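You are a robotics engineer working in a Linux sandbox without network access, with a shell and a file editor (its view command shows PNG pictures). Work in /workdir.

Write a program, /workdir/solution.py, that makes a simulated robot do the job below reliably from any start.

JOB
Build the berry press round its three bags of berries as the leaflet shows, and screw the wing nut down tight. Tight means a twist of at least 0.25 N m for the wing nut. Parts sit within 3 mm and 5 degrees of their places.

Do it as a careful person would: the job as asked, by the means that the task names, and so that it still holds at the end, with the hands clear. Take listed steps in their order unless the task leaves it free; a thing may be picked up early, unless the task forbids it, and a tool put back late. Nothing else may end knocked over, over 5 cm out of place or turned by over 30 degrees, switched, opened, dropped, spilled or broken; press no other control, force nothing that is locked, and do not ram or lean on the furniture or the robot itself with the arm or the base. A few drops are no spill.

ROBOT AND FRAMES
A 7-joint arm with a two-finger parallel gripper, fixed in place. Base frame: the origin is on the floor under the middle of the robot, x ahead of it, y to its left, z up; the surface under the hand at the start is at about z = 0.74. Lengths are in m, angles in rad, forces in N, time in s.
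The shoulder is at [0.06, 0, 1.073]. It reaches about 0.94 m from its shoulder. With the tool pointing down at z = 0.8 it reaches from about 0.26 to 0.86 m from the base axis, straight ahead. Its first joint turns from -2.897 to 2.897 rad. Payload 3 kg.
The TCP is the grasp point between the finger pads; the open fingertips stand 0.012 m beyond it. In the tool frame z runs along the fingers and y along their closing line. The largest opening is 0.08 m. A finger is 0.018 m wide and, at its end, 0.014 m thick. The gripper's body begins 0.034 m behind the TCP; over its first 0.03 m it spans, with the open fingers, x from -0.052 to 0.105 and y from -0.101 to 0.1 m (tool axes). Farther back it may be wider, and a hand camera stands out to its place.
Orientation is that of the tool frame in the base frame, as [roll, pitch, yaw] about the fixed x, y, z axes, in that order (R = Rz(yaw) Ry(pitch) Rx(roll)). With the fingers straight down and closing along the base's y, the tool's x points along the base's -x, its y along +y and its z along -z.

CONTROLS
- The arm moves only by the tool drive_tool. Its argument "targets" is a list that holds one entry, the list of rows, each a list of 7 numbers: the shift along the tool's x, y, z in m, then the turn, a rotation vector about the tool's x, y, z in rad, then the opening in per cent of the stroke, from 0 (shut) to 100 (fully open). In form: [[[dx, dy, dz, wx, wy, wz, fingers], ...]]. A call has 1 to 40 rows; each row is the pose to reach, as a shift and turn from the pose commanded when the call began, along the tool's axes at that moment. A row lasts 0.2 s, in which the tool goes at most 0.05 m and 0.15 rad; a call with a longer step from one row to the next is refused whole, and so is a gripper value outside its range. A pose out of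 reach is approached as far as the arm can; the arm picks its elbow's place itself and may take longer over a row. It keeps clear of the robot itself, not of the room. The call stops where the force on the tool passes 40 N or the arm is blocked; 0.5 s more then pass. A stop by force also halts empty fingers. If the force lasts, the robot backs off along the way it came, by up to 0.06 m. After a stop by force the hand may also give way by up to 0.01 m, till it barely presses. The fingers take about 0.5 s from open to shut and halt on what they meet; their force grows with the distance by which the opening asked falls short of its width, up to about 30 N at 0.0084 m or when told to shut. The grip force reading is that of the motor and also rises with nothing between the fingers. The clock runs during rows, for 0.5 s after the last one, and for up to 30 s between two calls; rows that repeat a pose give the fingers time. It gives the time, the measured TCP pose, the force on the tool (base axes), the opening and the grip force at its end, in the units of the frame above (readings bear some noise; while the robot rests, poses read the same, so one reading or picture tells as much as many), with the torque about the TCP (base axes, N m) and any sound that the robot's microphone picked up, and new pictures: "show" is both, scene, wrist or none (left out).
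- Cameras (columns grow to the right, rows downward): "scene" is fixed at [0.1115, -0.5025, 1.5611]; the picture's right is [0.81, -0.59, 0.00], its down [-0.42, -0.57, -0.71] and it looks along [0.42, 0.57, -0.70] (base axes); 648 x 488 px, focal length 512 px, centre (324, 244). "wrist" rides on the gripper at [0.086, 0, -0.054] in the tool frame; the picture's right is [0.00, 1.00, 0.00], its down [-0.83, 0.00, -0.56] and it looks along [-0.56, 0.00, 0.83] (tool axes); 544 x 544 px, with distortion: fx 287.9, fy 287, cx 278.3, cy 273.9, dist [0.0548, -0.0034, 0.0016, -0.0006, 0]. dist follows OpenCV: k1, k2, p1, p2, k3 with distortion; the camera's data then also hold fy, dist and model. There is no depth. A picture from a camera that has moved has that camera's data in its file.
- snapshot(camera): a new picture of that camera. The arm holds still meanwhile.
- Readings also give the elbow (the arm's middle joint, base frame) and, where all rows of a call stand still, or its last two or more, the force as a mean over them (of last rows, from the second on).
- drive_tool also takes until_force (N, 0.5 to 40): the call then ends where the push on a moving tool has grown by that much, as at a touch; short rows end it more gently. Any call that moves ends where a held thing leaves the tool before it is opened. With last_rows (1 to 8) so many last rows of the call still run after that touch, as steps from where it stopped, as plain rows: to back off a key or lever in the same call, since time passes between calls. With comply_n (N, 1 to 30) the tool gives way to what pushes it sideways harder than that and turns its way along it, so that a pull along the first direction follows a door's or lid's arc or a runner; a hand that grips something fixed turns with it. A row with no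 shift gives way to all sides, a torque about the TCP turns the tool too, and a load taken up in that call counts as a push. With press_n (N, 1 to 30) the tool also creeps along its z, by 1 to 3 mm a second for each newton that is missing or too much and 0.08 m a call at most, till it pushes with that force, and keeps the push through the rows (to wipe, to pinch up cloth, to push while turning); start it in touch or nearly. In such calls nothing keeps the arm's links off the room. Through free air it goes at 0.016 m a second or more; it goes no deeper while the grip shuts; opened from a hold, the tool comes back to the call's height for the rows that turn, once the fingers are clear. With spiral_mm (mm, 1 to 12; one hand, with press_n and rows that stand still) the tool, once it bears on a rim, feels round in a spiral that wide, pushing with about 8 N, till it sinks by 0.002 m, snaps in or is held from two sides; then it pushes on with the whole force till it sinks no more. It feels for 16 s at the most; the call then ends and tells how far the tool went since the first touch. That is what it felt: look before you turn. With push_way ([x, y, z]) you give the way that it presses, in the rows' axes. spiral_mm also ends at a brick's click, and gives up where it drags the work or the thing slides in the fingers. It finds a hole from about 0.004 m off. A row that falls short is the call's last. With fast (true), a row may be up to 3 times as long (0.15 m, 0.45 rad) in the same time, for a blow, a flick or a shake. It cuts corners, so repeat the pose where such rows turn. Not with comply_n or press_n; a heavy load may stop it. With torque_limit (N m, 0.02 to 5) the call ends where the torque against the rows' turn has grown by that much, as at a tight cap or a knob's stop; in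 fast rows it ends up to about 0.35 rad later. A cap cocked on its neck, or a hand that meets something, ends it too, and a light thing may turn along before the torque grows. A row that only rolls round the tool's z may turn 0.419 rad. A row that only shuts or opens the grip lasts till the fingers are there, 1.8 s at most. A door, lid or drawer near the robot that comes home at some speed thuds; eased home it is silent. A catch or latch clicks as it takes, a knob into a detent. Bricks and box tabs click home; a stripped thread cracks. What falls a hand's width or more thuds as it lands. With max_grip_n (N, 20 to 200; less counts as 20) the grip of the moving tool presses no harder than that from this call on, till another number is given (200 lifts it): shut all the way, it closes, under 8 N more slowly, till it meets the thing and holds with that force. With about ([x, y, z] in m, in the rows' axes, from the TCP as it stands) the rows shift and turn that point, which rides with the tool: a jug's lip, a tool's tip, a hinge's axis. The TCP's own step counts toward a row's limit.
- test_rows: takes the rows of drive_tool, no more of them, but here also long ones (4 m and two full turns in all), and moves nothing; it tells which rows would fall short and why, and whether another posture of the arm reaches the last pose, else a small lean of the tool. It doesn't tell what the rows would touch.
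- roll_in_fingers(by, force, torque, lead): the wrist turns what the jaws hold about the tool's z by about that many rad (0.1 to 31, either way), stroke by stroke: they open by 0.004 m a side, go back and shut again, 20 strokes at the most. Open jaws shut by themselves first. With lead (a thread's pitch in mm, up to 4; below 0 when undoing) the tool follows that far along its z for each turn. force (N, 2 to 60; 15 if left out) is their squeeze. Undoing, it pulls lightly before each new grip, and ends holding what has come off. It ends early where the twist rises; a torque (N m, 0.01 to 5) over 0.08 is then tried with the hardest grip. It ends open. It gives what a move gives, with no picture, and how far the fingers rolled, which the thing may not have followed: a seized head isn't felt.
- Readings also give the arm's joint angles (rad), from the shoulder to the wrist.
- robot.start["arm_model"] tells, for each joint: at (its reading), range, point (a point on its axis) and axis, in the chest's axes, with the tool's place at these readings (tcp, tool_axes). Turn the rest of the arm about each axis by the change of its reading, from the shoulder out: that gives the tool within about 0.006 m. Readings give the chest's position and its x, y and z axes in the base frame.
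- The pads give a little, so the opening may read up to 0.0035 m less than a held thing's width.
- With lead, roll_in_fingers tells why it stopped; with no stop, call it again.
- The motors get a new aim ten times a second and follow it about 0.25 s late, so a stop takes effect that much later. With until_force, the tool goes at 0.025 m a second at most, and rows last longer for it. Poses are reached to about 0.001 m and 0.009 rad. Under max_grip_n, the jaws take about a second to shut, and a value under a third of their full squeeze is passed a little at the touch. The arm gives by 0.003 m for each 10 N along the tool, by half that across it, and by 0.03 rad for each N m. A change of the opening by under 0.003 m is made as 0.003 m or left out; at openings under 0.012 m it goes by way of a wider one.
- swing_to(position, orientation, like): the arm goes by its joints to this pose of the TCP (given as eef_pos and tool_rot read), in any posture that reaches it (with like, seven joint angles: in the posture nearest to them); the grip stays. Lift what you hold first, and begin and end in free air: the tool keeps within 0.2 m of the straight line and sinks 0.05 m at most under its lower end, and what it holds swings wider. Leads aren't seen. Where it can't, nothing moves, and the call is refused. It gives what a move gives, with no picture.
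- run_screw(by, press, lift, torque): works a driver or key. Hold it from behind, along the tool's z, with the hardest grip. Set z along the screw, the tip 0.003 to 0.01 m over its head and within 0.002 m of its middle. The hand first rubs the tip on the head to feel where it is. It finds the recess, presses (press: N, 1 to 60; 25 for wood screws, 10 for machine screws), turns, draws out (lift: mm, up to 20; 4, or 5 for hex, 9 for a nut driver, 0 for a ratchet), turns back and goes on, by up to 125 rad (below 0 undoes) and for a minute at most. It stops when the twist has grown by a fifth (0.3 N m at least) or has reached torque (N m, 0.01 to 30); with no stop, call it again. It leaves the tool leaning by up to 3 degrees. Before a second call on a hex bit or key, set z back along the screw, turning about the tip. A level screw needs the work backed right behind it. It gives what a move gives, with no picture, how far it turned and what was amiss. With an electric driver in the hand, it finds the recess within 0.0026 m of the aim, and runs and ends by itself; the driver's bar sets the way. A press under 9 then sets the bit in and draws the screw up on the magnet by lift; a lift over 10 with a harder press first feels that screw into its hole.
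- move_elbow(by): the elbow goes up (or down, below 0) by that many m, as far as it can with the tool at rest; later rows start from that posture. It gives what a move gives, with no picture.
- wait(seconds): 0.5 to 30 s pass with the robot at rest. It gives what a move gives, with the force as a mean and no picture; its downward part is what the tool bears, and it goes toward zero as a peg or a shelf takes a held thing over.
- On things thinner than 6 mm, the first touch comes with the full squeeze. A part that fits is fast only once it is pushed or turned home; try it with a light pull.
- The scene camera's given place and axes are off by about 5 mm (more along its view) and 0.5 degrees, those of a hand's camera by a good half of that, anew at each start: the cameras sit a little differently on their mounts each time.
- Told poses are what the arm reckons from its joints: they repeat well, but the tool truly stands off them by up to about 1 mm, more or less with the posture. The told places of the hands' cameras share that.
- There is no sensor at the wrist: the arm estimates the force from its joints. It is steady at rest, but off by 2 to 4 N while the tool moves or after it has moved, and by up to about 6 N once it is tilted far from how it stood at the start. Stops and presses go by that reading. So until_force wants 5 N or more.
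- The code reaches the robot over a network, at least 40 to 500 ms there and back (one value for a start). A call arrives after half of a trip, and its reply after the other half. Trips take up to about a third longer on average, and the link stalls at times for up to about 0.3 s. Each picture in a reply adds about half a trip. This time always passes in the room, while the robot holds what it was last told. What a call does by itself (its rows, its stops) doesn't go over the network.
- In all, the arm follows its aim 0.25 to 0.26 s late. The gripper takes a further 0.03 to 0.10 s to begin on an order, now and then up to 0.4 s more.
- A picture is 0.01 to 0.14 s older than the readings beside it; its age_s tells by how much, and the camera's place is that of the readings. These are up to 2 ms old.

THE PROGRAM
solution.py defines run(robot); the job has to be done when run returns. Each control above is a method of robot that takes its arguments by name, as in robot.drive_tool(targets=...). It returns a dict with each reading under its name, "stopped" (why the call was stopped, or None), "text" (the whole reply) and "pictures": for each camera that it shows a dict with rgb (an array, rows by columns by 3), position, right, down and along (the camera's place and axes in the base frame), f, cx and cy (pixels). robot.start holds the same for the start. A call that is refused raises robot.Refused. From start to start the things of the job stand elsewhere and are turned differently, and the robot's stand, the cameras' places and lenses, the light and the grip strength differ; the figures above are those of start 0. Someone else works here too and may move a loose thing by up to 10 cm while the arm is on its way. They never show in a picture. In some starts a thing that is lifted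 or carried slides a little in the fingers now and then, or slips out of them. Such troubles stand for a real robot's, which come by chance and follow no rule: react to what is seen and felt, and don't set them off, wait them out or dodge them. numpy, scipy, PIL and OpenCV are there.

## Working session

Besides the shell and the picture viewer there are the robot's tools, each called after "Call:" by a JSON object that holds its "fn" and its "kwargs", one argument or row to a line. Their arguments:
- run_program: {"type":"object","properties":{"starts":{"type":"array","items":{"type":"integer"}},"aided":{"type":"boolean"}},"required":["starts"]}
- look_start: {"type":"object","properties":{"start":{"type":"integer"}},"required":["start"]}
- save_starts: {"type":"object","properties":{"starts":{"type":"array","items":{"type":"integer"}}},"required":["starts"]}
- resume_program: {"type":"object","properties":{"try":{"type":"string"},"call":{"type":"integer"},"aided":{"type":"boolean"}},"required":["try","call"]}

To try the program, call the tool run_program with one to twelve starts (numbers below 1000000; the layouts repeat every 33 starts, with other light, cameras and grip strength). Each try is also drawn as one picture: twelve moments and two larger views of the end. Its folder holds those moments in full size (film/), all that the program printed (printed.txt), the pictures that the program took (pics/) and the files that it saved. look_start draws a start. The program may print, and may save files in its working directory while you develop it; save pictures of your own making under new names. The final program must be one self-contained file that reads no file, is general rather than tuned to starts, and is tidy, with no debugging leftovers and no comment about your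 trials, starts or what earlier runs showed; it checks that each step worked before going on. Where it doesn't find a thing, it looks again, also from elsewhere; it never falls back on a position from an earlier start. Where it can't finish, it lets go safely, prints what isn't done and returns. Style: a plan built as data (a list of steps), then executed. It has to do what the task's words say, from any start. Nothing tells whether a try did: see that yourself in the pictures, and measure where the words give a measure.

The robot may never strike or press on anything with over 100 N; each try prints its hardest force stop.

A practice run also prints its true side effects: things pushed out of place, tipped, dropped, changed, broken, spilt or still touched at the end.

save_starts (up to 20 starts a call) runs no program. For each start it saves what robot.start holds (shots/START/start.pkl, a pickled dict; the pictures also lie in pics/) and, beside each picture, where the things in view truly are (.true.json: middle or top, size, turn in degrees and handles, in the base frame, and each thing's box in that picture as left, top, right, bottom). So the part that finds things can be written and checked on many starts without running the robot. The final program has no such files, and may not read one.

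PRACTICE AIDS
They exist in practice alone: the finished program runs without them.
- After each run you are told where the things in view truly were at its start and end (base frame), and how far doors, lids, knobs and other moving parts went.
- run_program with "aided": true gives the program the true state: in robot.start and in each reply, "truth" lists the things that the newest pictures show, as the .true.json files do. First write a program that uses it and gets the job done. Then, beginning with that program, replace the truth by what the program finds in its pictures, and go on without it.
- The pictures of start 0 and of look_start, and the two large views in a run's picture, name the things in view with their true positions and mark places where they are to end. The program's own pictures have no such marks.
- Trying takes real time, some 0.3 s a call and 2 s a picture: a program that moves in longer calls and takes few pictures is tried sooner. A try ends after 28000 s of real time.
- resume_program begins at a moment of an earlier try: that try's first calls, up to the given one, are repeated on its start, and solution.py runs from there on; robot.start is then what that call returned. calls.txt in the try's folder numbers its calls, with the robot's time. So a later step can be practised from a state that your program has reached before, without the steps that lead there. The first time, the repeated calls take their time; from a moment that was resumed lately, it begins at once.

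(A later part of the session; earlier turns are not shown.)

```bash
cd /workdir && cat dev/p1_geo.py dev/p2_shapes.py
```

```text
"""Builds the berry press round its three bags and screws the wing nut down.

Everything is found with the wrist camera by matching edge models of the parts.
Poses are 4 x 4 matrices in the base frame; a part's origin is the middle of its underside.
"""
import itertools
import math
from dataclasses import dataclass

import cv2
import numpy as np
from scipy.spatial.transform import Rotation

MM = 0.001
DEG = math.pi / 180
UP = np.array([0.0, 0.0, 1.0])
TABLE = 0.74


# ---------------------------------------------------------------- poses

def spin(vector):
    return Rotation.from_rotvec(vector).as_matrix()


def frame(place=(0, 0, 0), axes=np.eye(3)):
    pose = np.eye(4)
    pose[:3, :3], pose[:3, 3] = axes, place
    return pose


def upright(x=0.0, y=0.0, z=0.0, yaw=0.0):
    return frame((x, y, z), spin(UP * yaw))


def step_of(six):
    """Poses for shifts and rotation vectors, one or many."""
    six = np.asarray(six, float)
    pose = np.tile(np.eye(4), six.shape[:-1] + (1, 1))
    pose[..., :3, :3], pose[..., :3, 3] = spin(six[..., 3:]), six[..., :3]
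    return pose


def inverse(pose):
    return frame(-pose[:3, :3].T @ pose[:3, 3], pose[:3, :3].T)


def carry(pose, points):
    return points @ np.swapaxes(pose[..., :3, :3], -1, -2) + (pose[:, None, :3, 3] if pose.ndim == 3 else pose[:3, 3])


def shifted(pose, by):
    return frame(pose[:3, 3] + by, pose[:3, :3])


def at_height(pose, z):
    return shifted(pose, UP * (z - pose[2, 3]))


def yaw_of(pose):
    return math.atan2(pose[1, 0], pose[0, 0])


def heading(angle):
    return np.array([math.cos(angle), math.sin(angle), 0.0])


def wrapped(angle, period=2 * math.pi):
    return (angle + period / 2) % period - period / 2


def apart(one, other):
    return float(np.linalg.norm(one[:2, 3] - other[:2, 3]))


def tilt_of(pose):
    return math.acos(min(1.0, pose[2, 2]))


def turned_like(pose, other, period):
    """The pose, turned about its axis as near to the other as its symmetry allows."""
    turn = yaw_of(inverse(pose) @ other)
    return pose @ upright(yaw=turn - (wrapped(turn, period) if period else 0.0))


def hand_at(place, yaw=0.0, lean=0.0):
    """Fingers down, the camera on the side opposite to yaw, the hand leaning towards yaw."""
    return frame(place, spin(UP * yaw) @ spin([0, lean + math.pi, 0]))


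def grid(*axes):
    return np.stack(np.meshgrid(*axes, indexing="ij"), -1).reshape(-1, len(axes))


def span(half, step):
    return np.arange(-round(half / step), round(half / step) + 1) * step


# ---------------------------------------------------------------- solids and their edges (sizes in mm)

def line(start, end, spacing=2.5):
    """Points along an edge, each with the edge's direction."""
    start, end = np.array(start, float), np.array(end, float)
    length = np.linalg.norm(end - start)
    count = max(2, round(length / spacing))
    points = start + ((np.arange(count) + 1.0) / (count + 1))[:, None] * (end - start)
    return np.hstack([points * MM, np.tile((end - start) / length, (count, 1))])


def circle(radius, z, count=None):
    angle = np.linspace(0, 2 * math.pi, count or max(20, round(2.2 * radius)), endpoint=False)
    cos, sin = np.cos(angle), np.sin(angle)
    return np.column_stack([radius * MM * cos, radius * MM * sin, z * MM + 0 * cos, -sin, cos, 0 * cos])


def outline(corners, z, spacing=2.5):
    return np.vstack([line((*a, z), (*b, z), spacing) for a, b in zip(corners, corners[1:] + corners[:1])])


def turned(edges, angles):
    return np.vstack([np.hstack([edges[:, :3] @ spin(UP * a).T, edges[:, 3:] @ spin(UP * a).T]) for a in angles])


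class Box:
    def __init__(self, x, y, z):
        self.sides = np.array([x, y, z], float)
        self.low, self.high = self.sides.T * MM

    def face(self, level=1):
        (x0, x1), (y0, y1), z = self.sides
        return outline([(x0, y0), (x1, y0), (x1, y1), (x0, y1)], z[level])

    def edges(self):
        x, y, z = self.sides
        posts = [line((a, b, z[0]), (a, b, z[1]), 4) for a in x for b in y]
        return np.vstack([self.face(0), self.face(1), *posts])

    def distance(self, points):
        out = np.maximum(self.low - points, points - self.high)
        return np.linalg.norm(np.maximum(out, 0), axis=-1) + np.minimum(out.max(-1), 0)

    def hides(self, eye, points, skin):
        way = points - eye + 1e-12
        a, b = (self.low + skin - eye) / way, (self.high - skin - eye) / way
        return np.maximum(np.minimum(a, b).max(1), 0) < np.minimum(np.maximum(a, b).min(1), 1)


class Tube:
    def __init__(self, inner, outer, z):
        self.inner, self.outer, self.low, self.high = inner * MM, outer * MM, z[0] * MM, z[1] * MM

    def edges(self):
        return np.vstack([circle(self.outer / MM, z / MM) for z in (self.low, self.high)])

    def distance(self, points):
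        radius = np.hypot(points[..., 0], points[..., 1])
        out = np.stack([np.maximum(radius - self.outer, self.inner - radius if self.inner else -1),
                        np.maximum(self.low - points[..., 2], points[..., 2] - self.high)], -1)
        return np.linalg.norm(np.maximum(out, 0), axis=-1) + np.minimum(out.max(-1), 0)

    def hides(self, eye, points, skin):
        way = points - eye + 1e-12
        a, b = (self.low + skin - eye[2]) / way[:, 2], (self.high - skin - eye[2]) / way[:, 2]
        first, last = np.maximum(np.minimum(a, b), 0), np.minimum(np.maximum(a, b), 1)
        nearest = np.clip(-(way[:, :2] @ eye[:2]) / (way[:, :2] ** 2).sum(1), first, last)
        radii = [np.linalg.norm(eye[:2] + t[:, None] * way[:, :2], axis=1) for t in (first, last, nearest)]
        return (first < last) & (radii[2] < self.outer - skin) & (np.maximum(*radii[:2]) > self.inner + skin)

    def flanks(self, eye):
        """The two straight edges of the outline as seen from the eye."""
        reach = math.hypot(*eye[:2])
        if reach < 1.05 * self.outer:
            return np.zeros((0, 6))
        side = math.acos(self.outer / reach)
        post = line((self.outer / MM, 0, self.low / MM), (self.outer / MM, 0, self.high / MM))
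        return turned(post, math.atan2(eye[1], eye[0]) + np.array([side, -side]))


class Shape:
    """A part: its solids, the level outline by which it is searched, its other edges and its paint.

    period is the turn about its axis after which it looks the same, 0 for a round part.
    """

    def __init__(self, name, solids, top, more=(), period=0.0, barrel=None, paint=None, spots=None):
        self.name, self.solids, self.period, self.barrel, self.paint = name, solids, period, barrel, paint
        self.top = np.vstack(top)
        self.angular = bool(np.abs(np.sum(self.top[:, :2] * self.top[:, 3:5], axis=1)).max() > MM)
        self.edges = np.vstack([self.top, *more])
        self.hull = np.vstack([solid.edges()[:, :3] for solid in solids])
        self.spots = None if spots is None else spots[:, :3]

    def edges_from(self, eye):
        return self.edges if self.barrel is None else np.vstack([self.edges, self.barrel.flanks(eye)])


def clearance(points, things):
    near = [(shape, pose) for shape, pose in things if np.linalg.norm(points[0, :2] - pose[:2, 3]) < 0.36]
    return min([solid.distance(carry(inverse(pose), points)).min() for shape, pose in near for solid in shape.solids], default=1.0)


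def overlap(one, other, depth=MM):
    return min(clearance(carry(a[1], a[0].hull), [b]) for a, b in ((one, other), (other, one))) < -depth


SOCKETS = np.arange(10) * 36 * DEG
RIBS = np.arange(3) * 120 * DEG
SOCKET_EDGES = np.vstack([line((r, -w, 51), (r, w, 51), 5) for r, w in ((60.45, 11.5), (64.15, 11.5), (75.2, 15), (79.55, 15))]
                         + [line((65, w, 51), (75, w, 51)) for w in (-17.45, 17.45)])
PAN_MARKS = np.vstack([turned(line((12, w, 44.5), (58, w, 44.5)), RIBS) for w in (-1.5, 1.5)]
                      + [line((106, w, 36), (125, w, 35), 1) for w in (-6.1, 6.1)])
PAN = Shape("pan", [Tube(99.6, 103.75, (36, 56)), Tube(0, 103.75, (28, 36)), Tube(0, 6, (36, 191))],
            [circle(103.75, 56), circle(99.6, 56, 110)], [circle(4.2, 194), turned(SOCKET_EDGES, SOCKETS), PAN_MARKS[::2]],
            period=36 * DEG, paint="red", spots=np.vstack([circle(101.7, 56, 30), circle(89, 36, 60)]))

TRAY_RIM = [Box((-169, 169), sorted((s * 138, s * 142.5)), (0, 13.4)) for s in (-1, 1)]
TRAY_RIM += [Box(sorted((s * 164.5, s * 169)), (-142.5, 142.5), (0, 13.4)) for s in (-1, 1)]
TRAY = Shape("tray", TRAY_RIM,
             [line((s * 169.2, -125, 13.4), (s * 169.2, 125, 13.4), 4) for s in (-1, 1)]
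             + [line((-150, s * 142.5, 13.4), (150, s * 142.5, 13.4), 4) for s in (-1, 1)],
             period=180 * DEG, paint="slate", spots=outline([(-158, -132), (158, -132), (158, 132), (-158, 132)], 4, 20))

BAG = Shape("bag", [Tube(0, 20, (0, 76)), Tube(0, 22, (7.5, 60))], [circle(5.55, 78.4, 28), circle(2.5, 78.4, 16)],
            [circle(20, 76, 30), circle(22, 7.5, 40)], barrel=Tube(0, 23, (12, 66)),
            paint="purple", spots=np.vstack([circle(10, 77, 12), circle(15, 76.5, 20)]))

LYING_BAG = Shape("lying bag", [Box((-38, 38), (-22, 22), (0, 22)), Box((-33, 33), (-14, 14), (0, 44))],
                  [outline([(39, -15), (39, 15), (31, 23), (-31, 23), (-39, 15), (-39, -15), (-31, -23), (31, -23)], 23)],
                  period=180 * DEG, paint="purple", spots=grid(span(25, 5), (-8, 0, 8), [44]) * MM)

POSTS = [(x, y) for x in (-17, 17) for y in (-5, 5)]
STAVE = Shape("stave", [Box((-17, 17), (-5, 5), (0, 113.5)), Box((-15.5, 15.5), (-3.5, 3.5), (0, 115))],
              [outline([(-17, -5), (17, -5), (17, 5), (-17, 5)], 113.5, 2)],
              [outline([(-15.5, -3.5), (15.5, -3.5), (15.5, 3.5), (-15.5, 3.5)], 115, 3), *(line((*at, 20), (*at, 113), 4) for at in POSTS)],
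              period=180 * DEG, paint="wood",
              spots=np.vstack([line((-15, 0, 115), (15, 0, 115))]
                              + [line((x, y, 25), (x, y, 110), 10) for x, y in ((17, 0), (-17, 0), (0, 5), (0, -5))]))

FOOTED_STAVE = Shape("stave", STAVE.solids, [STAVE.edges], [line((x, -4, 2.5), (x, 4, 2.5), 0.5) for x in (-17, 17)])


def fallen_stave(half, height):
    box = Box((-57, 57), (-half, half), (0, height))
    return Shape("fallen stave", [box], [box.face()], [box.face(0)], period=180 * DEG, paint="wood",
                 spots=grid(span(50, 10), (-0.6 * half, 0, 0.6 * half), [height]) * MM)


FLAT_STAVE, EDGE_STAVE = fallen_stave(17, 10), fallen_stave(5, 34)

SLOT_PLACES = grid((-73.5, 11.5), span(100, 50), [4]) * MM     # on the tray that holds the staves
SLOT_WALLS = [Box((-17, 17), y, (0, 21)) for y in ((-10.7, -6.3), (6.3, 10.7))]
SLOT = Shape("slot", SLOT_WALLS, [wall.face() for wall in SLOT_WALLS])

HOOP = Shape("hoop", [Tube(66.7, 81.1, (17.5, 21)), Tube(78, 81.1, (0, 21))], [circle(66.7, 21), circle(81.1, 21)],
             [circle(83, 0, 60)])

BATTENS = [Box((-40, 40), y, (14, 27)) for y in ((-23, -11), (11, 23))]
BOARD = Shape("board", [Tube(6.6, 61.5, (0, 14)), *BATTENS], [circle(61.5, 14), circle(6.6, 14)],
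              [circle(61.5, 0, 50), *(batten.face() for batten in BATTENS)],
              period=180 * DEG, paint="wood", spots=circle(53, 14, 40))

BLOCK = Shape("block", [Tube(6.6, 26, (0, 30))], [circle(26, 30), circle(7.7, 30)], [circle(26, 0, 40)],
              barrel=Tube(0, 26, (0, 30)), paint="wood", spots=circle(17, 30))

WASHER = Shape("washer", [Tube(6.6, 20, (0, 6))], [circle(20, 6), circle(7.2, 6)], [circle(20, 0, 30)],
               paint="brass", spots=circle(14, 6))

WING_EDGES = np.vstack([line((18, y, 26.5), (36, y, 32.5), 1.5) for y in (-3.7, 3.7)] + [line((41, -3.7, 31), (41, 3.7, 31))])
NUT = Shape("nut", [Tube(6, 16, (0, 26)), Box((16, 41), (-3.7, 3.7), (12, 26)), Box((-41, -16), (-3.7, 3.7), (12, 26))],
            [circle(16, 26), circle(6.6, 26)], [circle(16, 0, 30), turned(WING_EDGES, (0, math.pi))],
            period=180 * DEG, barrel=Tube(0, 16, (0, 26)), paint="iron",
            spots=np.vstack([circle(12, 26), turned(line((20, 0, 27), (36, 0, 32.5)), (0, math.pi))]))
```

```bash
cd /workdir && cat dev/p3_view.py dev/p4_find.py
```

```text
# ---------------------------------------------------------------- pictures

PAINTS = {  # by the logarithms of red over green and blue over green
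    "red": lambda r, b: (r + b > 0.15) & (b < 0.08),
    "purple": lambda r, b: (r > 0.15) & (b > -0.1),
    "wood": lambda r, b: (r - b > 0.17) & (b < -0.03) & (b > -0.85),
    "brass": lambda r, b: (r < 0.5) & (b < -0.06),
    "iron": lambda r, b: (abs(r) < 0.25) & (abs(b) < 0.2),
    "slate": lambda r, b: r - b < 0.1,
}


def sample(image, uv):
    uv = np.clip(uv, -9, 9999).astype(np.float32)
    flat = uv.reshape(-1, 2)
    flat = np.vstack([flat, np.zeros((512 - len(flat) % 512, 2), np.float32)]).reshape(-1, 512, 2)
    out = cv2.remap(image, flat, None, cv2.INTER_LINEAR).reshape(flat.shape[0] * 512, -1)[:uv.size // 2]
    return out.reshape(uv.shape[:-1] + image.shape[2:])


def edge_field(tone, blur):
    """Per pixel, the doubled angle of the colour gradient, scaled to at most 1 by its strength."""
    tone = cv2.GaussianBlur(tone, (0, 0), blur)
    gx, gy = (cv2.Sobel(tone, cv2.CV_32F, *order, scale=blur / 8) for order in ((1, 0), (0, 1)))
    xx, yy, xy = (gx * gx).sum(2), (gy * gy).sum(2), (gx * gy).sum(2)
    return np.dstack([xx - yy, 2 * xy]) / (xx + yy + 0.035 ** 2)[..., None]


def doubled(way):
    """What edge_field shows across an edge that runs this way."""
    x, y = way[..., 0], way[..., 1]
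    return np.stack([y * y - x * x, -2 * x * y], -1) / (x * x + y * y + 1e-18)[..., None]


class View:
    """One wrist picture, with the pose of the hand that took it."""

    def __init__(self, picture, hand, mount, gap):
        self.rgb, self.hand, self.mount = picture["rgb"], hand, mount
        self.focal = np.array([picture["f"], picture.get("fy", picture["f"])], float)
        self.centre = np.array([picture["cx"], picture["cy"]], float)
        self.dist = picture.get("dist", [0.0] * 5)
        self.tone = np.log(self.rgb.astype(np.float32) + 20)
        self.free = np.zeros(self.rgb.shape[:2], np.float32)
        self.free[4:-4, 4:-4] = 1
        half = gap / 2 / MM
        pad = grid((-9.5, 9.5), (half, half + 14.5), (-6, 12.5))
        link = np.vstack([grid((-10, 10), (half + 1, half + 15), (-3,)), grid((-11, 11), (half + 7, half + 29), (-28, -38))])
        body = grid((-10, 19), (-90, 0, 90), (-34, -45))
        for part, side in itertools.product((pad, link, body), (1, -1)):
            corners = self.project(carry(hand, part * [MM, side * MM, MM]))
            cv2.fillConvexPoly(self.free, cv2.convexHull(np.clip(corners, -2000, 2000).astype(np.int32)), 0)
        self.sharp, self.soft = (edge_field(self.tone, blur) * self.free[..., None] for blur in (0.9, 2.2))

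    @property
    def eye(self):
        return (self.hand @ self.mount)[:3, 3]

    def project(self, points, mount=None):
        camera = self.hand @ (self.mount if mount is None else mount)
        local = (points - camera[:3, 3]) @ camera[:3, :3]
        depth = np.maximum(local[..., 2], 1e-3)
        x, y = np.clip(local[..., 0] / depth, -2, 2), np.clip(local[..., 1] / depth, -2, 2)
        k1, k2, p1, p2, k3 = self.dist
        r = x * x + y * y
        gain = 1 + r * (k1 + r * (k2 + r * k3))
        return np.stack([x * gain + 2 * p1 * x * y + p2 * (r + 2 * x * x),
                         y * gain + 2 * p2 * x * y + p1 * (r + 2 * y * y)], -1) * self.focal + self.centre

    def shows(self, points, things):
        """Which points are in the picture and not behind the hand or one of the things."""
        seen = sample(self.free, self.project(points)) > 0.9
        for shape, pose in things:
            back = inverse(pose)
            eye, local = carry(back, self.eye), carry(back, points)
            for solid in shape.solids:
                seen &= ~solid.hides(eye, local, 0.3 * MM)
        return seen

    def edges(self, shape, pose, others):
        edges = shape.edges_from(carry(inverse(pose), self.eye))
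        return edges[self.shows(carry(pose, edges[:, :3]), [(shape, pose), *others])]

    def painted(self, shape, pose, others):
        """Whether the picture has the shape's colour where the shape would be."""
        if shape.paint is None:
            return True
        spots = carry(pose, shape.spots + 0.2 * MM * UP)
        spots = spots[self.shows(spots, [(shape, pose), *others])]
        if not len(spots):
            return False
        red, green, blue = sample(self.tone, self.project(spots)).T
        glare = np.minimum(red, blue) > math.log(245)
        return np.mean(PAINTS[shape.paint](red - green, blue - green) | glare) >= 0.4

    def trace(self, edges, poses):
        uv = self.project(carry(poses, edges[:, :3]))
        return uv, self.project(carry(poses, edges[:, :3] + 1e-4 * edges[:, 3:])) - uv

    def scores(self, edges, poses, field):
        uv, way = self.trace(edges, poses)
        return (sample(field, uv) * doubled(way)).sum(-1).sum(-1) / max(len(edges), 1)

    def snap(self, edges, pose, reach):
        """Moves each edge point across its edge to the nearest strong step in colour."""
        uv, way = self.trace(edges, pose)
        way /= np.linalg.norm(way, axis=1)[:, None] + 1e-12
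        normal = way[:, ::-1] * [1, -1]
        offsets = span(reach + 1.5, 0.5)
        across = uv[:, None] + offsets[None, :, None] * normal[:, None]
        profile = sum(sample(self.tone, across + k * way[:, None]) for k in (-1.2, 0, 1.2)) / 3
        slope = np.linalg.norm(profile[:, 4:] + profile[:, 3:-1] - profile[:, 1:-3] - profile[:, :-4], axis=2) / 3
        offsets = offsets[3:-3]
        before, here, after = slope[:, :-2], slope[:, 1:-1], slope[:, 2:]
        merit = np.where((here > before) & (here >= after), np.sqrt(here) * np.exp(-0.5 * (offsets / reach) ** 2), 0)
        pick = np.arange(len(uv)), merit.argmax(1)
        bend = np.minimum(before[pick] - 2 * here[pick] + after[pick], -1e-9)
        offset = offsets[pick[1]] + 0.25 * np.clip((before[pick] - after[pick]) / bend, -2, 2)
        weight = np.clip((here[pick] - 0.02) / 0.06, 0, 1) * (merit[pick] > 0)
        return uv + offset[:, None] * normal, normal, weight


def descend(misfit, weight, start, sigma, slack):
    """Robust least squares with a prior: the parameters are near 0, by sigma."""
    values = start.copy()
    for _ in range(3):
        error = misfit(values)
        slopes = np.column_stack([(misfit(values + 1e-5 * unit) - error) / 1e-5 for unit in np.eye(len(values))])
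        for _ in range(4):
            trust = weight / (1 + (error / slack) ** 2)
            change = -np.linalg.solve(slopes.T @ (slopes * trust[:, None]) + np.diag(sigma ** -2.0),
                                      slopes.T @ (error * trust) + values * sigma ** -2.0)
            values, error = values + change, error + slopes @ change
        if np.abs(change).max() < 1e-3:
            break
    return values


def refine(views, shape, pose, others, sigma, pivot=None, start=None, reaches=(3.0, 2.0, 1.5)):
    """Fits the shape to the pictures; it may move by about sigma along and round the pivot's axes."""
    pivot = frame(pose[:3, 3]) if pivot is None else pivot
    local = inverse(pivot) @ pose
    values = np.zeros(6) if start is None else start
    for reach in reaches:
        now = pivot @ step_of(values) @ local
        seen = [(view, view.edges(shape, now, others)) for view in views]
        if min(len(edges) for _, edges in seen) < 12:
            return pose, 0.0
        found, normal, weight = map(np.concatenate, zip(*(view.snap(edges, now, reach) for view, edges in seen)))

        def misfit(six):
            moved = pivot @ step_of(six) @ local
            return ((np.vstack([view.project(carry(moved, edges[:, :3])) for view, edges in seen]) - found) * normal).sum(1)

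        values = descend(misfit, weight, values, np.array(sigma), reach / 3)
    pose = pivot @ step_of(values) @ local
    return pose, float(np.mean([view.scores(edges, pose, view.sharp) for view, edges in seen]))


# ---------------------------------------------------------------- finding parts

RESTING = (0.01, 0.01, 1e-5, 1e-5, 1e-5, 0.1)
ROUGHLY_RESTING = (0.01, 0.01, 0.004, 0.004, 0.004, 0.1)
ANYHOW = (0.01, 0.01, 0.01, 0.1, 0.1, 0.1)
SHIFTS = grid(span(7 * MM, MM), span(7 * MM, MM), span(8 * MM, 2 * MM), [0], [0], span(1.5 * DEG, 1.5 * DEG))


def sweep(view, shape, z, around, half, count):
    """The likeliest poses of the shape standing at height z, from its top outline alone."""
    level = z + shape.top[0, 2]
    size = float(np.abs(shape.top[:, :2]).max()) * 1.1
    pitch = max(0.7 * MM, (view.eye[2] - level) / view.focal[0], (half + size) / 260, size / 60)
    axis = span(half + size, pitch)
    places = np.dstack([*np.meshgrid(axis + around[0], axis + around[1]), np.full((len(axis), len(axis)), level)])
    uv = view.project(places)
    field = edge_field(sample(view.tone, uv), 1.0) * (sample(view.free, uv) > 0.99)[..., None]
    yaws = np.arange(0, shape.period, min(1.8 * pitch / size, 7.5 * DEG)) if shape.angular else [0.0]
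    reach = round(1.45 * size / pitch)
    maps = []
    for yaw in yaws:
        top = turned(shape.top, [yaw])
        kernel = np.zeros((2 * reach + 1, 2 * reach + 1, 2), np.float32)
        cells = np.round(top[:, :2] / pitch).astype(int) + reach
        np.add.at(kernel, (cells[:, 1], cells[:, 0]), doubled(top[:, 3:5]) / len(top))
        maps.append(sum(cv2.filter2D(field[..., k], -1, kernel[..., k], borderType=cv2.BORDER_CONSTANT) for k in (0, 1)))
    best, which = np.max(maps, 0), np.argmax(maps, 0)
    peaks = (best == cv2.dilate(best, np.ones((7, 7)))) & (best > 0.12) & (np.abs(places[..., :2] - around[:2]).max(-1) < half)
    cells = np.argwhere(peaks)[np.argsort(-best[peaks])][:count]
    return [upright(*places[i, j, :2], z, yaws[which[i, j]]) for i, j in cells]


def spout_scores(view, pan, others):
    """How well the ribs and the spout fit for each of the turns that leave the sockets alike."""
    poses = [pan @ upright(yaw=angle) for angle in SOCKETS]
    return np.array([view.scores(PAN_MARKS[view.shows(carry(pose, PAN_MARKS[:, :3]), [(PAN, pose), *others])], pose, view.sharp)
                     for pose in poses])


def sightings(view, shape, z, around, half, others, count=6, sigma=RESTING):
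    """Scores and poses of what looks like the shape standing at height z, the best first."""
    likely = [pose for pose in sweep(view, shape, z, around, half, 12 * count)
              if clearance(carry(pose, shape.hull[::4]), others) > -6 * MM and view.painted(shape, pose, others)]
    if shape.angular:
        likely.sort(key=lambda pose: -view.scores(view.edges(shape, pose, []), pose, view.soft + view.sharp))
    found = []
    for pose in likely[:count]:
        if shape.period and not shape.angular:
            poses = pose @ step_of(np.outer(np.arange(0, shape.period, 1.5 * DEG), [0, 0, 0, 0, 0, 1]))
            pose = poses[np.argmax(view.scores(shape.edges, poses, view.sharp + view.soft))]
        pose, score = refine([view], shape, pose, others, sigma)
        if shape is PAN:
            pose, score = track(view, shape, pose, others, SHIFTS, sigma)
            pose, score = refine([view], shape, pose @ upright(yaw=SOCKETS[np.argmax(spout_scores(view, pose, others))]), others, sigma)
        if view.painted(shape, pose, others):
            in_sight = view.shows(carry(pose, shape.top[:, :3]), others).mean()
            found.append((score * min(1.0, in_sight / 0.6), pose))
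    return sorted(found, key=lambda sighting: -sighting[0])


def track(view, shape, pose, others, offsets, sigma, pivot=None):
    """Fits a shape that is near the given pose, beginning from the best of a set of offsets."""
    pivot = frame(pose[:3, 3]) if pivot is None else pivot
    edges = view.edges(shape, pose, others)
    if len(edges) < 12:
        return pose, 0.0
    edges = edges[::max(1, len(edges) // 110)]
    scores = view.scores(edges, pivot @ step_of(offsets) @ inverse(pivot) @ pose, view.soft + view.sharp)
    cost = 0.02 * np.linalg.norm(offsets / np.array(sigma), axis=1)
    fits = [refine([view], shape, pose, others, sigma, pivot, start) for start in (np.zeros(6), offsets[np.argmax(scores - cost)])]
    return fits[1] if fits[1][1] > fits[0][1] + 0.03 else fits[0]


def calibrate(views, poses, mount):
    """The camera's true seat on the hand and the pan's pose, from views of the pan with a fit each."""
    guess = at_height(upright(*np.mean([pose[:3, 3] for pose in poses], 0), yaw_of(poses[-1])), TABLE)
    sigma = np.array([2 * MM] * 3 + [0.003] * 3 + [0.02, 0.02, 1e-6, 0.1])
    values = np.zeros(10)
    for reach in (2.0, 2.0, 1.5, 1.5):
        edges = [view.edges(PAN, pose, []) for view, pose in zip(views, poses)]
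        snapped = [view.snap(seen, pose, reach) for view, seen, pose in zip(views, edges, poses)]

        def misfit(x):
            seat, pan = mount @ step_of(x[:6]), guess @ upright(*x[6:])
            return np.concatenate([((view.project(carry(pan, seen[:, :3]), seat) - found) * normal).sum(1)
                                   for view, seen, (found, normal, _) in zip(views, edges, snapped)])

        for slack in (4.0, reach / 3):
            values = descend(misfit, np.concatenate([weight for *_, weight in snapped]) / 4, values, sigma, slack)
        poses = [guess @ upright(*values[6:])] * len(views)
        for view in views:
            view.mount = mount @ step_of(values[:6])
    return views[0].mount, poses[0]


def triangulate(views, shape, pose, others):
    """Fits a shape, as sighted in the last view, to all views: at any height and a little tilted."""
    middle = carry(pose, shape.top[:, :3].mean(0))
    ray = (views[-1].eye - middle) / np.linalg.norm(views[-1].eye - middle)
    poses = np.array([shifted(pose, ray * nearer) for nearer in span(24 * MM, MM)])
    scores = sum(view.scores(view.edges(shape, pose, others), poses, view.soft + view.sharp) for view in views)
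    pose = poses[np.argmax(scores)]
    pivot = frame(carry(pose, shape.top[:, :3].mean(0)))
    return refine(views, shape, pose, others, ANYHOW, pivot, reaches=(4.0, 3.0, 2.0, 1.5))[::-1]


def anneal(views, shape, pose, others):
    """Fits a shape that may lie at any slant, by drawing poses ever closer to the best ones so far."""
    draw, spread = np.random.default_rng(0), np.array([10 * MM, 8 * MM, 12 * MM, 0.25, 0.25, 0.08])
    local = frame(-shape.top[:, :3].mean(0))
    pivot, best = pose @ inverse(local), np.zeros((1, 6))
    fields = [edge_field(view.tone, 5.0) * view.free[..., None] + view.soft for view in views]
    for share in (1.0, 0.6, 0.4, 0.3, 0.2, 0.14, 0.1, 0.06, 0.04):
        offsets = best[draw.integers(len(best), size=2000)] + share * spread * draw.normal(size=(2000, 6))
        edges = [view.edges(shape, pivot @ step_of(best[0]) @ local, others)[::2] for view in views]
        scores = sum(view.scores(seen, pivot @ step_of(offsets) @ local, field if share > 0.15 else view.soft)
                     for view, seen, field in zip(views, edges, fields) if len(seen))
        best = offsets[np.argsort(-scores)[:40]]
    pivot = pivot @ step_of(best[0])
    return refine(views, shape, pivot @ local, others, ANYHOW, pivot)[::-1]


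def lies_there(views, shape, pose, others):
    """Whether a stave can lie in this pose, and has its colour and both its ends in the pictures."""
    if tilt_of(pose) > 50 * DEG or carry(pose, shape.hull)[:, 2].min() < TABLE - 3 * MM:
        return False
    ends = [shape.top[shape.top[:, 0] * side > 56 * MM] for side in (1, -1)]
    return (not any(overlap((shape, pose), other, 3 * MM) for other in others)
            and sum(view.painted(shape, pose, others) for view in views) >= 2
            and all(max(view.scores(end, pose, view.sharp + view.soft) for view in views) > 0.3 for end in ends))


def swung_to_foot(view, pose):
    """Swings a held stave about the pads until its near face ends at the first step in colour down that face."""
    side = math.copysign(17 * MM, carry(inverse(pose), view.eye)[0])
    swings = span(4 * DEG, 0.1 * DEG)
    poses = view.hand @ step_of(np.outer(swings, [0, 0, 0, 0, 1, 0])) @ inverse(view.hand) @ pose
    uv = view.project(carry(poses, grid([side], span(3 * MM, MM), [2.5 * MM])))
    if uv[0, 0, 1] < uv[-1, 0, 1]:
        poses, uv = poses[::-1], uv[::-1]
    steps = np.linalg.norm(sample(view.tone, uv + [0, 1.5]) - sample(view.tone, uv - [0, 1.5]), axis=2).mean(1)
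    first = np.argmax(steps > 0.12)
    return poses[first + np.argmax(steps[first:first + 12])] if first else pose
```

```bash
cd /workdir && cat dev/p5_arm.py dev/dbg.py; cat tmp/base.py tmp/lg.sh dev/res.py
```

```text
# ---------------------------------------------------------------- the arm

FULLY_OPEN = 0.08
SHOULDER = np.array([0.06, 0.0, 1.073])
LONGEST_STRETCH = 0.708
EASY_STRETCH = 0.69
TWIST_RANGE = (-104 * DEG, 186 * DEG)
HAND_BODY = np.vstack([grid(span(18, 9), span(100, 6.25), (-34,)), grid((-18, 18), span(100, 10), (-45, -57, -70)),
                       grid((-52, -40, -28), (-16, -8, 0, 8, 16), (-45, -63, -82)), grid((75, 90, 105), (-13, 0, 13), (-52,)),
                       *(grid((x,), (-8, 0, 8), (z,)) for x, z in ((30, -86), (40, -83), (50, -79), (60, -75), (70, -71)))]) * MM
WRIST = np.vstack([circle(58, -z, 32)[:, :3] for z in (100, 112, *range(125, 301, 25))])


class Trouble(Exception):
    """Something did not go as planned; the step may be tried again."""


def hand_points(opening):
    half = opening / 2 / MM
    finger = np.vstack([grid((-9, 0, 9), (half, half + 7, half + 14), (12, 3, -6)),
                        grid((-10, 0, 10), (half + 6, half + 13, half + 20), (-18,)), grid((-11, 11), (half + 26,), (-28,))])
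    return np.vstack([finger * MM, finger * [MM, -MM, MM], HAND_BODY])


def bearing(hand):
    return math.atan2(hand[1, 3] - SHOULDER[1], hand[0, 3] - SHOULDER[0])


def tilt_and_yaw(hand):
    """Splits the hand's orientation; the yaw is unwrapped into the range of the last joint."""
    back = -hand[:3, 2]
    axis = np.cross(UP, back)
    tilt = axis / (np.linalg.norm(axis) + 1e-12) * math.atan2(np.linalg.norm(axis), back[2])
    yaw = yaw_of(spin(-tilt) @ hand[:3, :3] @ spin([0, math.pi, 0]))
    middle = bearing(hand) + sum(TWIST_RANGE) / 2
    return tilt, middle + wrapped(yaw - middle)


def twist(hand):
    """The turn of the hand against its bearing from the shoulder."""
    return tilt_and_yaw(hand)[1] - bearing(hand)


def stretch(hand):
    """How far the wrist's centre is from the shoulder."""
    along = hand[:3, 2]
    way = SHOULDER - (hand[:3, 3] - 0.207 * along)
    return math.hypot(np.linalg.norm(way - (way @ along) * along) - 0.088, way @ along)


def reachable(hand):
    return stretch(hand) < LONGEST_STRETCH and TWIST_RANGE[0] < twist(hand) < TWIST_RANGE[1]


def between(start, end, share):
    (tilt0, yaw0), (tilt1, yaw1) = tilt_and_yaw(start), tilt_and_yaw(end)
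    level = hand_at(start[:3, 3] + share * (end[:3, 3] - start[:3, 3]), yaw0 + share * (yaw1 - yaw0))
    return frame(level[:3, 3], spin(tilt0 + share * (tilt1 - tilt0)) @ level[:3, :3])


def angle_between(one, other):
    return float(Rotation.from_matrix(one[:3, :3].T @ other[:3, :3]).magnitude())


class Arm:
    def __init__(self, robot):
        self.robot, self.reading = robot, robot.start
        self.aim = self.pose
        self.opening = FULLY_OPEN
        picture = robot.start["pictures"]["wrist"]
        axes = Rotation.from_matrix(np.column_stack([picture[key] for key in ("right", "down", "along")])).as_matrix()
        self.mount = inverse(self.pose) @ frame(picture["position"], axes)

    @property
    def pose(self):
        return frame(self.reading["eef_pos"], Rotation.from_euler("xyz", self.reading["tool_rot"]).as_matrix())

    @property
    def gap(self):
        return self.reading["finger_gap"]

    def drive(self, poses, **options):
        """Sends poses as rows; tells why the arm stopped short, or None."""
        for first in range(0, len(poses), 40):
            batch = poses[first:first + 40]
            steps = [inverse(self.aim) @ pose for pose in batch]
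            rows = [[*map(float, step[:3, 3]), *map(float, Rotation.from_matrix(step[:3, :3]).as_rotvec()),
                     100 * self.opening / FULLY_OPEN] for step in steps]
            try:
                self.reading = self.robot.drive_tool(targets=[rows], **options)
            except self.robot.Refused as refusal:
                raise Trouble(f"a move was refused: {refusal}") from None
            if self.reading["stopped"]:
                self.aim = self.pose
                return self.reading["stopped"]
            self.aim = at_height(batch[-1], self.pose[2, 3]) if "press_n" in options else batch[-1]
        return None

    def settle(self):
        """In free air the hand is where it was told to be: corrects the reckoning of that aim."""
        strayed = np.linalg.norm(self.pose[:3, 3] - self.aim[:3, 3]) > 2 * MM or angle_between(self.pose, self.aim) > 0.025
        self.aim = between(self.aim, self.pose, 1.0 if strayed else 0.25)

    def move(self, *targets, step=0.045, rest=1, **options):
        """Goes along straight lines through the targets."""
        poses, start = [], self.aim
        for target in targets:
            (tilt0, yaw0), (tilt1, yaw1) = tilt_and_yaw(start), tilt_and_yaw(target)
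            count = math.ceil(max(np.linalg.norm(target[:3, 3] - start[:3, 3]) / step,
                                  (np.linalg.norm(tilt1 - tilt0) + abs(yaw1 - yaw0)) / 0.14, 1))
            poses += [between(start, target, (k + 1) / count) for k in range(count)] + [target] * rest
            start = target
        return self.drive(poses, **options)

    def shift(self, by, **options):
        return self.move(shifted(self.aim, by), **options)

    def feel(self, by, force=9.0):
        """Shifts slowly and stops at a touch."""
        start = self.aim
        if self.shift(by, step=2.5 * MM, rest=0, until_force=force):
            self.aim = shifted(start, by * ((self.pose[:3, 3] - start[:3, 3]) @ by) / (by @ by))

    def roll(self, angle, step=0.3, **options):
        count = max(1, math.ceil(abs(angle) / step))
        return self.drive([self.aim @ upright(yaw=angle * (k + 1) / count) for k in range(count)], **options)

    def jaws(self, opening):
        self.opening = min(opening, FULLY_OPEN)
        self.drive([self.aim] * 2)

    def centre(self, point, target):
        """Brings a point that rides with the hand over the target; a small hop frees the joints from sticking."""
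        for _ in range(3):
            error = (target - carry(self.pose, point)) * [1, 1, 0]
            if np.linalg.norm(error) < 0.5 * MM:
                return
            self.move(shifted(self.aim, error + 4 * MM * UP), shifted(self.aim, error), rest=1)

    def contorted(self):
        """Whether the upper arm has rolled so far that the elbow would swing out sideways."""
        return abs(self.reading["joint angles"][2]) > 0.9

    def unwind(self, hand):
        """Swings to the pose with the elbow up."""
        try:
            self.reading = self.robot.swing_to(position=hand[:3, 3].tolist(),
                                               orientation=Rotation.from_matrix(hand[:3, :3]).as_euler("xyz").tolist(),
                                               like=[bearing(hand), 0.2, 0.0, 1.8, 0.0, 1.1, -twist(hand)])
        except self.robot.Refused:
            return
        self.aim = self.pose

    def look(self):
        return View(self.robot.snapshot(camera="wrist")["pictures"]["wrist"], self.pose, self.mount, self.gap)




# ======== development only
import pickle as _pk, traceback as _tb, time as _tm
_RESUME=None
_STOP=None
_ALL=[]; _LOG=[]; _N=[0]; _JOB=[None]
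def _xy(p): return '(%.1f %.1f %.1f y%.1f t%.1f)'%(*(p[:3,3]*1000),yaw_of(p)/DEG,math.acos(min(1,abs(p[2,2])))/DEG)
def _log(*a):
    j=_JOB[0]; _LOG.append('[%d %.0fs] '%(_N[0],j.arm.reading['clock'] if j else 0)+' '.join(str(x) for x in a))
class _Rob:
    def __init__(s,r): s.r=r; s.start=r.start; s.Refused=r.Refused
    def __getattr__(s,k):
        f=getattr(s.r,k)
        def g(**kw):
            o=f(**kw); _N[0]+=1
            snd=[l for l in o['text'].split('\n') if 'sound' in l or 'hear' in l]
            if o['stopped'] or snd or k not in('drive_tool','snapshot'): _log('  stop',{a:b for a,b in kw.items() if a!='targets'},o.get('eef_pos'),'F',o.get('wrist_force'),'T',o.get('wrist_torque'),'gap',o.get('finger_gap'),(o['stopped'] or '')[:220].replace('the force on the tool changed by as much as was asked','touch'),snd or '')
            s.truth=o.get('truth')
            if k!='snapshot':
                a=_JOB[0].arm.aim if _JOB[0] else None; r=kw.get('targets',[[[0]*7]])[0]
                _ALL.append('%d %.1f %s n%d last%s %s -> %s rpy%s F%s T%s gap %.4f J%s %s'%(_N[0],o['clock'],k,len(r),np.round(np.array(r[-1])*[1000,1000,1000,1/DEG,1/DEG,1/DEG,1],1).tolist(),{a:b for a,b in kw.items() if a!='targets'},np.round(np.array(o['eef_pos'])*1000,1).tolist(),np.round([wrapped(o['tool_rot'][0]-math.pi)/DEG,o['tool_rot'][1]/DEG,wrapped(o['tool_rot'][2]-math.pi)/DEG],1).tolist(),o['wrist_force'],o['wrist_torque'],o['finger_gap'],np.round(o['joint angles'],2).tolist(),(o['stopped'] or '')[:60]+(' SHORT' if 'out of reach' in o['text'] else '')))
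            return o
        return g
_V=[]
_X=FALLEN+(LAID_OUT,TOPPLED)
def _nm(p): return p.shape.name+(str(_X.index(p)) if p in _X else '')
_look=Arm.look
def _look2(s):
    v=_look(s); j=_JOB[0]; v.n=_N[0]
    T=lambda L:[(_nm(t.part),t.pose.copy()) for t in L]
    _V.append(dict(n=_N[0],hand=v.hand,mount=v.mount,gap=s.gap,pan=j.pan,table=TABLE,trays=list(j.trays),more=dict(slots=list(j.slots),dropped_at=j.dropped_at),loose=T(j.loose),built=T(j.built),held=T([j.held] if j.held else []),truth=s.robot.truth))
    return v
Arm.look=_look2
_track=track
def track(view,shape,pose,others,offsets,sigma,pivot=None):
    p,s=_track(view,shape,pose,others,offsets,sigma,pivot)
    pv=frame(pose[:3,3]) if pivot is None else pivot; d=inverse(pv)@p@inverse(pose)@pv
    _log('  track',shape.name,'held' if pivot is not None else '','%.2f'%s,'n',len(view.edges(shape,p,others)),np.round(d[:3,3]*1000,1),np.round(Rotation.from_matrix(d[:3,:3]).as_rotvec()/DEG,1))
    return p,s
def _wrap(name,after):
    f=getattr(Job,name)
    def g(s,*a,**k):
        r=f(s,*a,**k); after(s,r,*a); return r
    setattr(Job,name,g)
_wrap('take_stock',lambda s,r,*a:_log('stock',r,'pan',_xy(s.pan),'trays',[_xy(t) for t in s.trays],[_nm(t.part)+'(%.0f %.0f %.0f)'%tuple(t.pose[:3,3]*1000) for t in s.loose]))
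_tri=triangulate
def triangulate(views,shape,pose,others):
    s,p=_tri(views,shape,pose,others); _log('  tri',shape.name,'%.2f'%s,_xy(p)); return s,p
_wrap('close_look',lambda s,r,t,h:_log('  close',r,t.part.shape.name,_xy(t.pose),'hand',_xy(s.arm.pose)))
_ann=anneal
def anneal(views,shape,pose,others):
    s,p=_ann(views,shape,pose,others); _log('  anneal','%.2f'%s,_xy(pose),'->',_xy(p)); return s,p
_wrap('ring_score',lambda s,r,b:_log('  ring %.2f'%r,_xy(b)))
_wrap('look_down_on',lambda s,r,t:_log('  down',r,_nm(t.part),_xy(t.pose)))
_wrap('set_right',lambda s,r:_log('stood',_xy(s.loose[-1].pose)))
_wrap('slide_tray',lambda s,r,t,d:_log('slide',_xy(t),d))
_wrap('find_tray',lambda s,r,t:_log('tray',_xy(r)))
_wrap('find_pan',lambda s,r:_log('!find_pan',_xy(s.pan)))
_wrap('tap_home',lambda s,r,t:_log('tap',r,_xy(t)))
_wrap('holds_twist',lambda s,r:_log('twist',r,s.arm.reading['wrist_torque']))
_wrap('insert',lambda s,r,*a:_log('  in',_xy(inverse(s.pan@r)@s.arm.pose@s.held.pose),'F',s.arm.reading['wrist_force']))
_wrap('watch_held',lambda s,r,v:_log('  held',_xy(s.held.pose)))
_co=carry_out
_print=print
_EV=[]
def print(*a): _log('!!',*a); _EV.append(_LOG[-1][:170])
def carry_out(job,name,action,args):
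    _JOB[0]=job; _log('STEP',name); r=_co(job,name,action,args)
    if action is Job.calibrate: _log('mount',np.round(job.arm.mount[:3,3]*1000,1),'pan',_xy(job.pan))
    return r
_run=run
def run(robot):
    t=_tm.process_time()
    try:
        rob=_Rob(robot)
        if _RESUME:
            st,step,call=_pk.loads(_RESUME); _N[0]=call
            rob.start={**rob.wait(seconds=0.5),'pictures':rob.snapshot(camera='wrist')['pictures']}
            while not PLAN[0][0].startswith(step): PLAN.pop(0)
            init=Job.__init__
            def init2(j,r):
                init(j,r); P={_nm(p):p for p in PARTS+_X}; T=lambda L:[Thing(P[n],p) for n,p in L]
                j.arm.mount,j.pan,_,j.trays,j.loose,j.built=st['mount'],st['pan'],st['table'],st['trays'],T(st['loose']),T(st['built'])
                j.held=(T(st['held'])+[None])[0]; j.arm.opening=0.0 if j.held else j.arm.gap
                for k,v in st.get('more',{}).items(): setattr(j,k,v)
            Job.__init__=init2
        while _STOP and any(p[0].startswith(_STOP) for p in PLAN): PLAN.pop()
        _run(rob)
    except Exception: _EV.append(_tb.format_exc()[-700:]); _log(_tb.format_exc())
    open('all.txt','w').write('\n'.join(_ALL)+'\n'); open('log.txt','w').write('\n'.join(_LOG)+'\n'); _pk.dump(_V,open('views.pkl','wb'))
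    _print('\n'.join(_EV[-6:])); _print('cpu %.0f'%(_tm.process_time()-t))
exec(open('/workdir/tmp/ov.py').read().split("if __name__")[0])
def xy(p): return '(%.1f %.1f %.1f y%.1f t%.1f)'%(*(p[:3,3]*1000),yaw_of(p)/DEG,math.acos(min(1,abs(p[2,2])))/DEG)
def states(run): return pickle.load(open(glob.glob('/workdir/runs/%s*'%run)[0]+'/views.pkl','rb'))
#!/bin/sh
# lg.sh run from to [all]
d=$(ls -d /workdir/runs/$1*|head -1)
if [ "$4" = all ]; then awk -v a=$2 -v b=$3 '$1>=a&&$1<=b' $d/all.txt | sed 's/drive_tool//; s/, /,/g; s/ {} / /; s/\.0,/,/g; s/ J\[[^]]*\]//' | cut -c1-200
else awk -v a=$2 -v b=$3 '{n=substr($1,2)+0} n>=a&&n<=b' $d/log.txt | sed 's/stopped in row/row/; s/; the commanded.*//; s/  */ /g' | cut -c1-${W:-190}; fi
# usage: res.py run view_n step_prefix  -> solution.py resumes with the state saved at that view
import sys,pickle,glob,subprocess
subprocess.run(['/workdir/dev/mk.sh'])
d=glob.glob('/workdir/runs/%s*'%sys.argv[1])[0]; n=int(sys.argv[2])
V=pickle.load(open(d+'/views.pkl','rb')); st=[v for v in V if v['n']<=n][-1]; st.pop('truth',None)
s=open('/workdir/solution.py').read().replace('_RESUME=None','_RESUME=%r'%pickle.dumps((st,sys.argv[3],n)))
open('/workdir/solution.py','w').write(s); print(d,'state of view',st['n'],'held',[h[0] for h in st['held']],'built',len(st['built']),'loose',len(st['loose']))
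```

```bash
cd /workdir && W=260 tmp/lg.sh 037_start113 0 140 | grep -v track | head -120; cat tmp/ov.py
```

```text
[0 0s] STEP find the pan and the parts
[6 15s] stock True pan (568.0 140.5 740.0 y-167.8 t0.2) trays ['(572.0 -204.7 740.0 y10.0 t0.0)', '(587.4 453.5 740.0 y-5.0 t0.0)'] ['hoop(632 -150 744)', 'washer(579 -303 752)', 'block(663 -285 744)', 'board(470 -165 744)', 'stave(511 457 744)', 'stave(587 35
[6 15s] STEP measure the pan and the camera
[16 50s] mount [ 83.2 -1.7 -49.6] pan (566.4 142.3 740.0 y-167.6 t0.0)
[16 50s] STEP stand bag 1 between the ribs
[21 64s] tri bag 0.70 (697.9 531.6 743.6 y-0.0 t0.5)
[21 64s] tri bag 0.33 (702.9 524.9 739.2 y-0.0 t3.0)
[21 64s] close True bag (697.8 531.1 744.0 y-0.0 t0.0) hand (700.8 531.1 882.9 y19.9 t21.0)
[30 87s] held (-24.7 0.5 63.9 y21.3 t21.3)
[35 94s] stop {'until_force': 9.0} [0.5562, 0.111, 0.8452] F [1.7, -0.9, 0.7] T [0.13, 0.19, 0.11] gap 0.0454 row 11: touch
[35 97s] in (1.1 -0.3 0.7 y0.1 t0.3) F [1.7, -0.9, 0.7]
[38 101s] STEP stand bag 2 between the ribs
[42 108s] close False bag (692.8 440.5 744.0 y-0.0 t0.0) hand (693.2 440.4 882.4 y129.9 t13.0)
[42 108s] !! stand bag 2 between the ribs: the bag is not where it was seen
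[48 126s] stock False pan (566.4 142.4 740.0 y-167.4 t0.0) trays ['(570.4 -203.7 740.0 y10.3 t0.0)', '(583.5 455.9 740.0 y-5.0 t0.0)'] ['hoop(631 -147 744)', 'washer(578 -300 744)', 'block(662 -281 744)', 'board(471 -160 744)', 'stave(586 350 744)', 'stave(510
[64 170s] stock True pan (566.4 142.4 740.0 y-167.4 t0.0) trays ['(570.7 -204.1 740.0 y10.2 t0.0)', '(583.5 448.1 740.0 y-5.3 t0.0)'] ['hoop(631 -147 744)', 'washer(581 -300 744)', 'board(470 -159 744)', 'block(662 -281 744)', 'stave(507 407 744)', 'stave(511 
[68 209s] tri bag 0.71 (681.8 352.4 744.5 y-0.0 t0.5)
[68 209s] tri bag 0.22 (701.0 353.5 728.2 y0.0 t0.1)
[68 209s] close True bag (682.2 351.9 744.0 y-0.0 t0.0) hand (681.6 352.1 883.7 y-139.8 t12.9)
[74 221s] held (-14.2 0.2 66.7 y-139.4 t12.3)
[77 228s] in (-0.1 -0.1 0.2 y-0.2 t0.4) F [-1.5, -2.5, 6.9]
[80 232s] STEP stand bag 3 between the ribs
[80 232s] !! stand bag 3 between the ribs: the hand cannot get at the lying bag
[84 244s] stop {'position': [0.4467745401926787, 0.3168681982445414, 1.153], 'orientation': [-3.141592653589793, 2.220446049250313e-16, -2.455218743124135], 'like': [0.6863739104656583, 0.2, 0.0, 1.8, 0.0, 1.1, -2.220446049250313e-16]} [0.447, 0.317, 1.1527] F
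[88 258s] stock False pan (566.5 142.2 740.0 y-167.6 t0.0) trays ['(570.5 -203.8 740.0 y10.2 t0.0)', '(583.3 455.3 740.0 y-4.8 t0.0)'] ['hoop(631 -147 744)', 'washer(578 -301 744)', 'block(662 -281 744)', 'board(472 -159 744)', 'stave(510 457 744)', 'stave(586
[104 303s] stock True pan (566.5 142.2 740.0 y-167.6 t0.0) trays ['(570.5 -204.6 740.0 y10.2 t0.0)', '(583.6 448.0 740.0 y-4.9 t0.0)'] ['hoop(631 -147 744)', 'washer(581 -299 744)', 'board(470 -160 744)', 'block(662 -282 744)', 'stave(507 407 744)', 'stave(511
[104 303s] !! stand bag 3 between the ribs: the hand cannot get at the lying bag
[110 345s] stock False pan (566.5 142.2 740.0 y-167.6 t0.0) trays ['(570.5 -204.3 740.0 y10.3 t0.0)', '(585.8 454.9 740.0 y-4.1 t0.0)'] ['hoop(631 -148 744)', 'washer(579 -299 752)', 'board(471 -160 744)', 'block(662 -281 744)', 'stave(511 457 744)', 'stave(58
[126 391s] stock True pan (566.5 142.2 740.0 y-167.6 t0.0) trays ['(570.5 -204.1 740.0 y10.2 t0.0)', '(585.8 454.9 740.0 y-4.1 t0.0)'] ['hoop(631 -148 744)', 'washer(581 -300 744)', 'board(471 -159 744)', 'block(662 -281 744)', 'stave(507 407 744)', 'stave(511
[126 391s] !! stand bag 3 between the ribs: the hand cannot get at the lying bag
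[132 434s] stock False pan (566.5 142.2 740.0 y-167.6 t0.0) trays ['(570.4 -203.8 740.0 y10.2 t0.0)', '(583.9 456.0 740.0 y-5.0 t0.0)'] ['hoop(631 -147 744)', 'washer(578 -301 744)', 'block(662 -281 744)', 'board(471 -160 744)', 'stave(511 457 744)', 'stave(58
# ov.py run out n1 n2 ... : overlays of the job's belief on pictures
import sys,glob,pickle,json
sys.path.insert(0,'/workdir')
exec(open('/workdir/final.py').read())
SH={p.shape.name:p.shape for p in PARTS}; SH.update({'fallen stave0':FLAT_STAVE,'fallen stave1':EDGE_STAVE,'lying bag2':LYING_BAG,'lying bag3':LYING_BAG})
def load(run,n):
    d=glob.glob('/workdir/runs/%s*'%run)[0]
    V=pickle.load(open(d+'/views.pkl','rb')); pics=sorted(glob.glob(d+'/pics/*_wrist.png'),key=lambda f:int(f.split('/')[-1].split('_')[0]))
    off=len(pics)-len(V); i=[v['n'] for v in V].index(n); st=V[i]; f=pics[i+off]
    pic=json.load(open(f[:-3]+'json')); pic['rgb']=cv2.imread(f)[...,::-1].copy()
    return View(pic,st['hand'],st['mount'],st['gap']),st
def things(st):
    T=[]
    if st['pan'] is not None: T=[(PAN,st['pan'])]+[(SH[n],st['pan']@p) for n,p in st['built']]
    return T+[(TRAY,t) for t in st['trays']]+[(SH[n],p) for n,p in st['loose']]+[(SH[n],st['hand']@p) for n,p in st['held']]
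def draw(v,T,k=2,col=(0,255,0),im=None,others=None):
    if im is None: im=cv2.resize(v.rgb[...,::-1],None,fx=k,fy=k,interpolation=cv2.INTER_CUBIC)
    for i,(s,p) in enumerate(T):
        e=v.edges(s,p,T[:i]+T[i+1:] if others is None else others)
        for u in v.project(carry(p,e[:,:3])): cv2.circle(im,tuple(np.round((u+.5)*k-.5).astype(int)),1,col,-1)
    return im
def sheet(ims,out,cols=2,scale=1.0):
    while len(ims)%cols: ims.append(ims[0]*0)
    im=np.vstack([np.hstack(ims[i:i+cols]) for i in range(0,len(ims),cols)])
    cv2.imwrite(out,cv2.resize(im,None,fx=scale,fy=scale,interpolation=cv2.INTER_AREA))
if __name__=='__main__':
    ims=[]
    for n in sys.argv[3:]:
        raw=n.endswith('r'); v,st=load(sys.argv[1],int(n.rstrip('r'))); im=draw(v,[] if raw else things(st)); cv2.putText(im,n,(10,40),0,1.3,(255,0,0),3); ims.append(im)
    sheet(ims,sys.argv[2],2 if len(ims)<5 else 3,0.7 if len(ims)<5 else 0.5)
```

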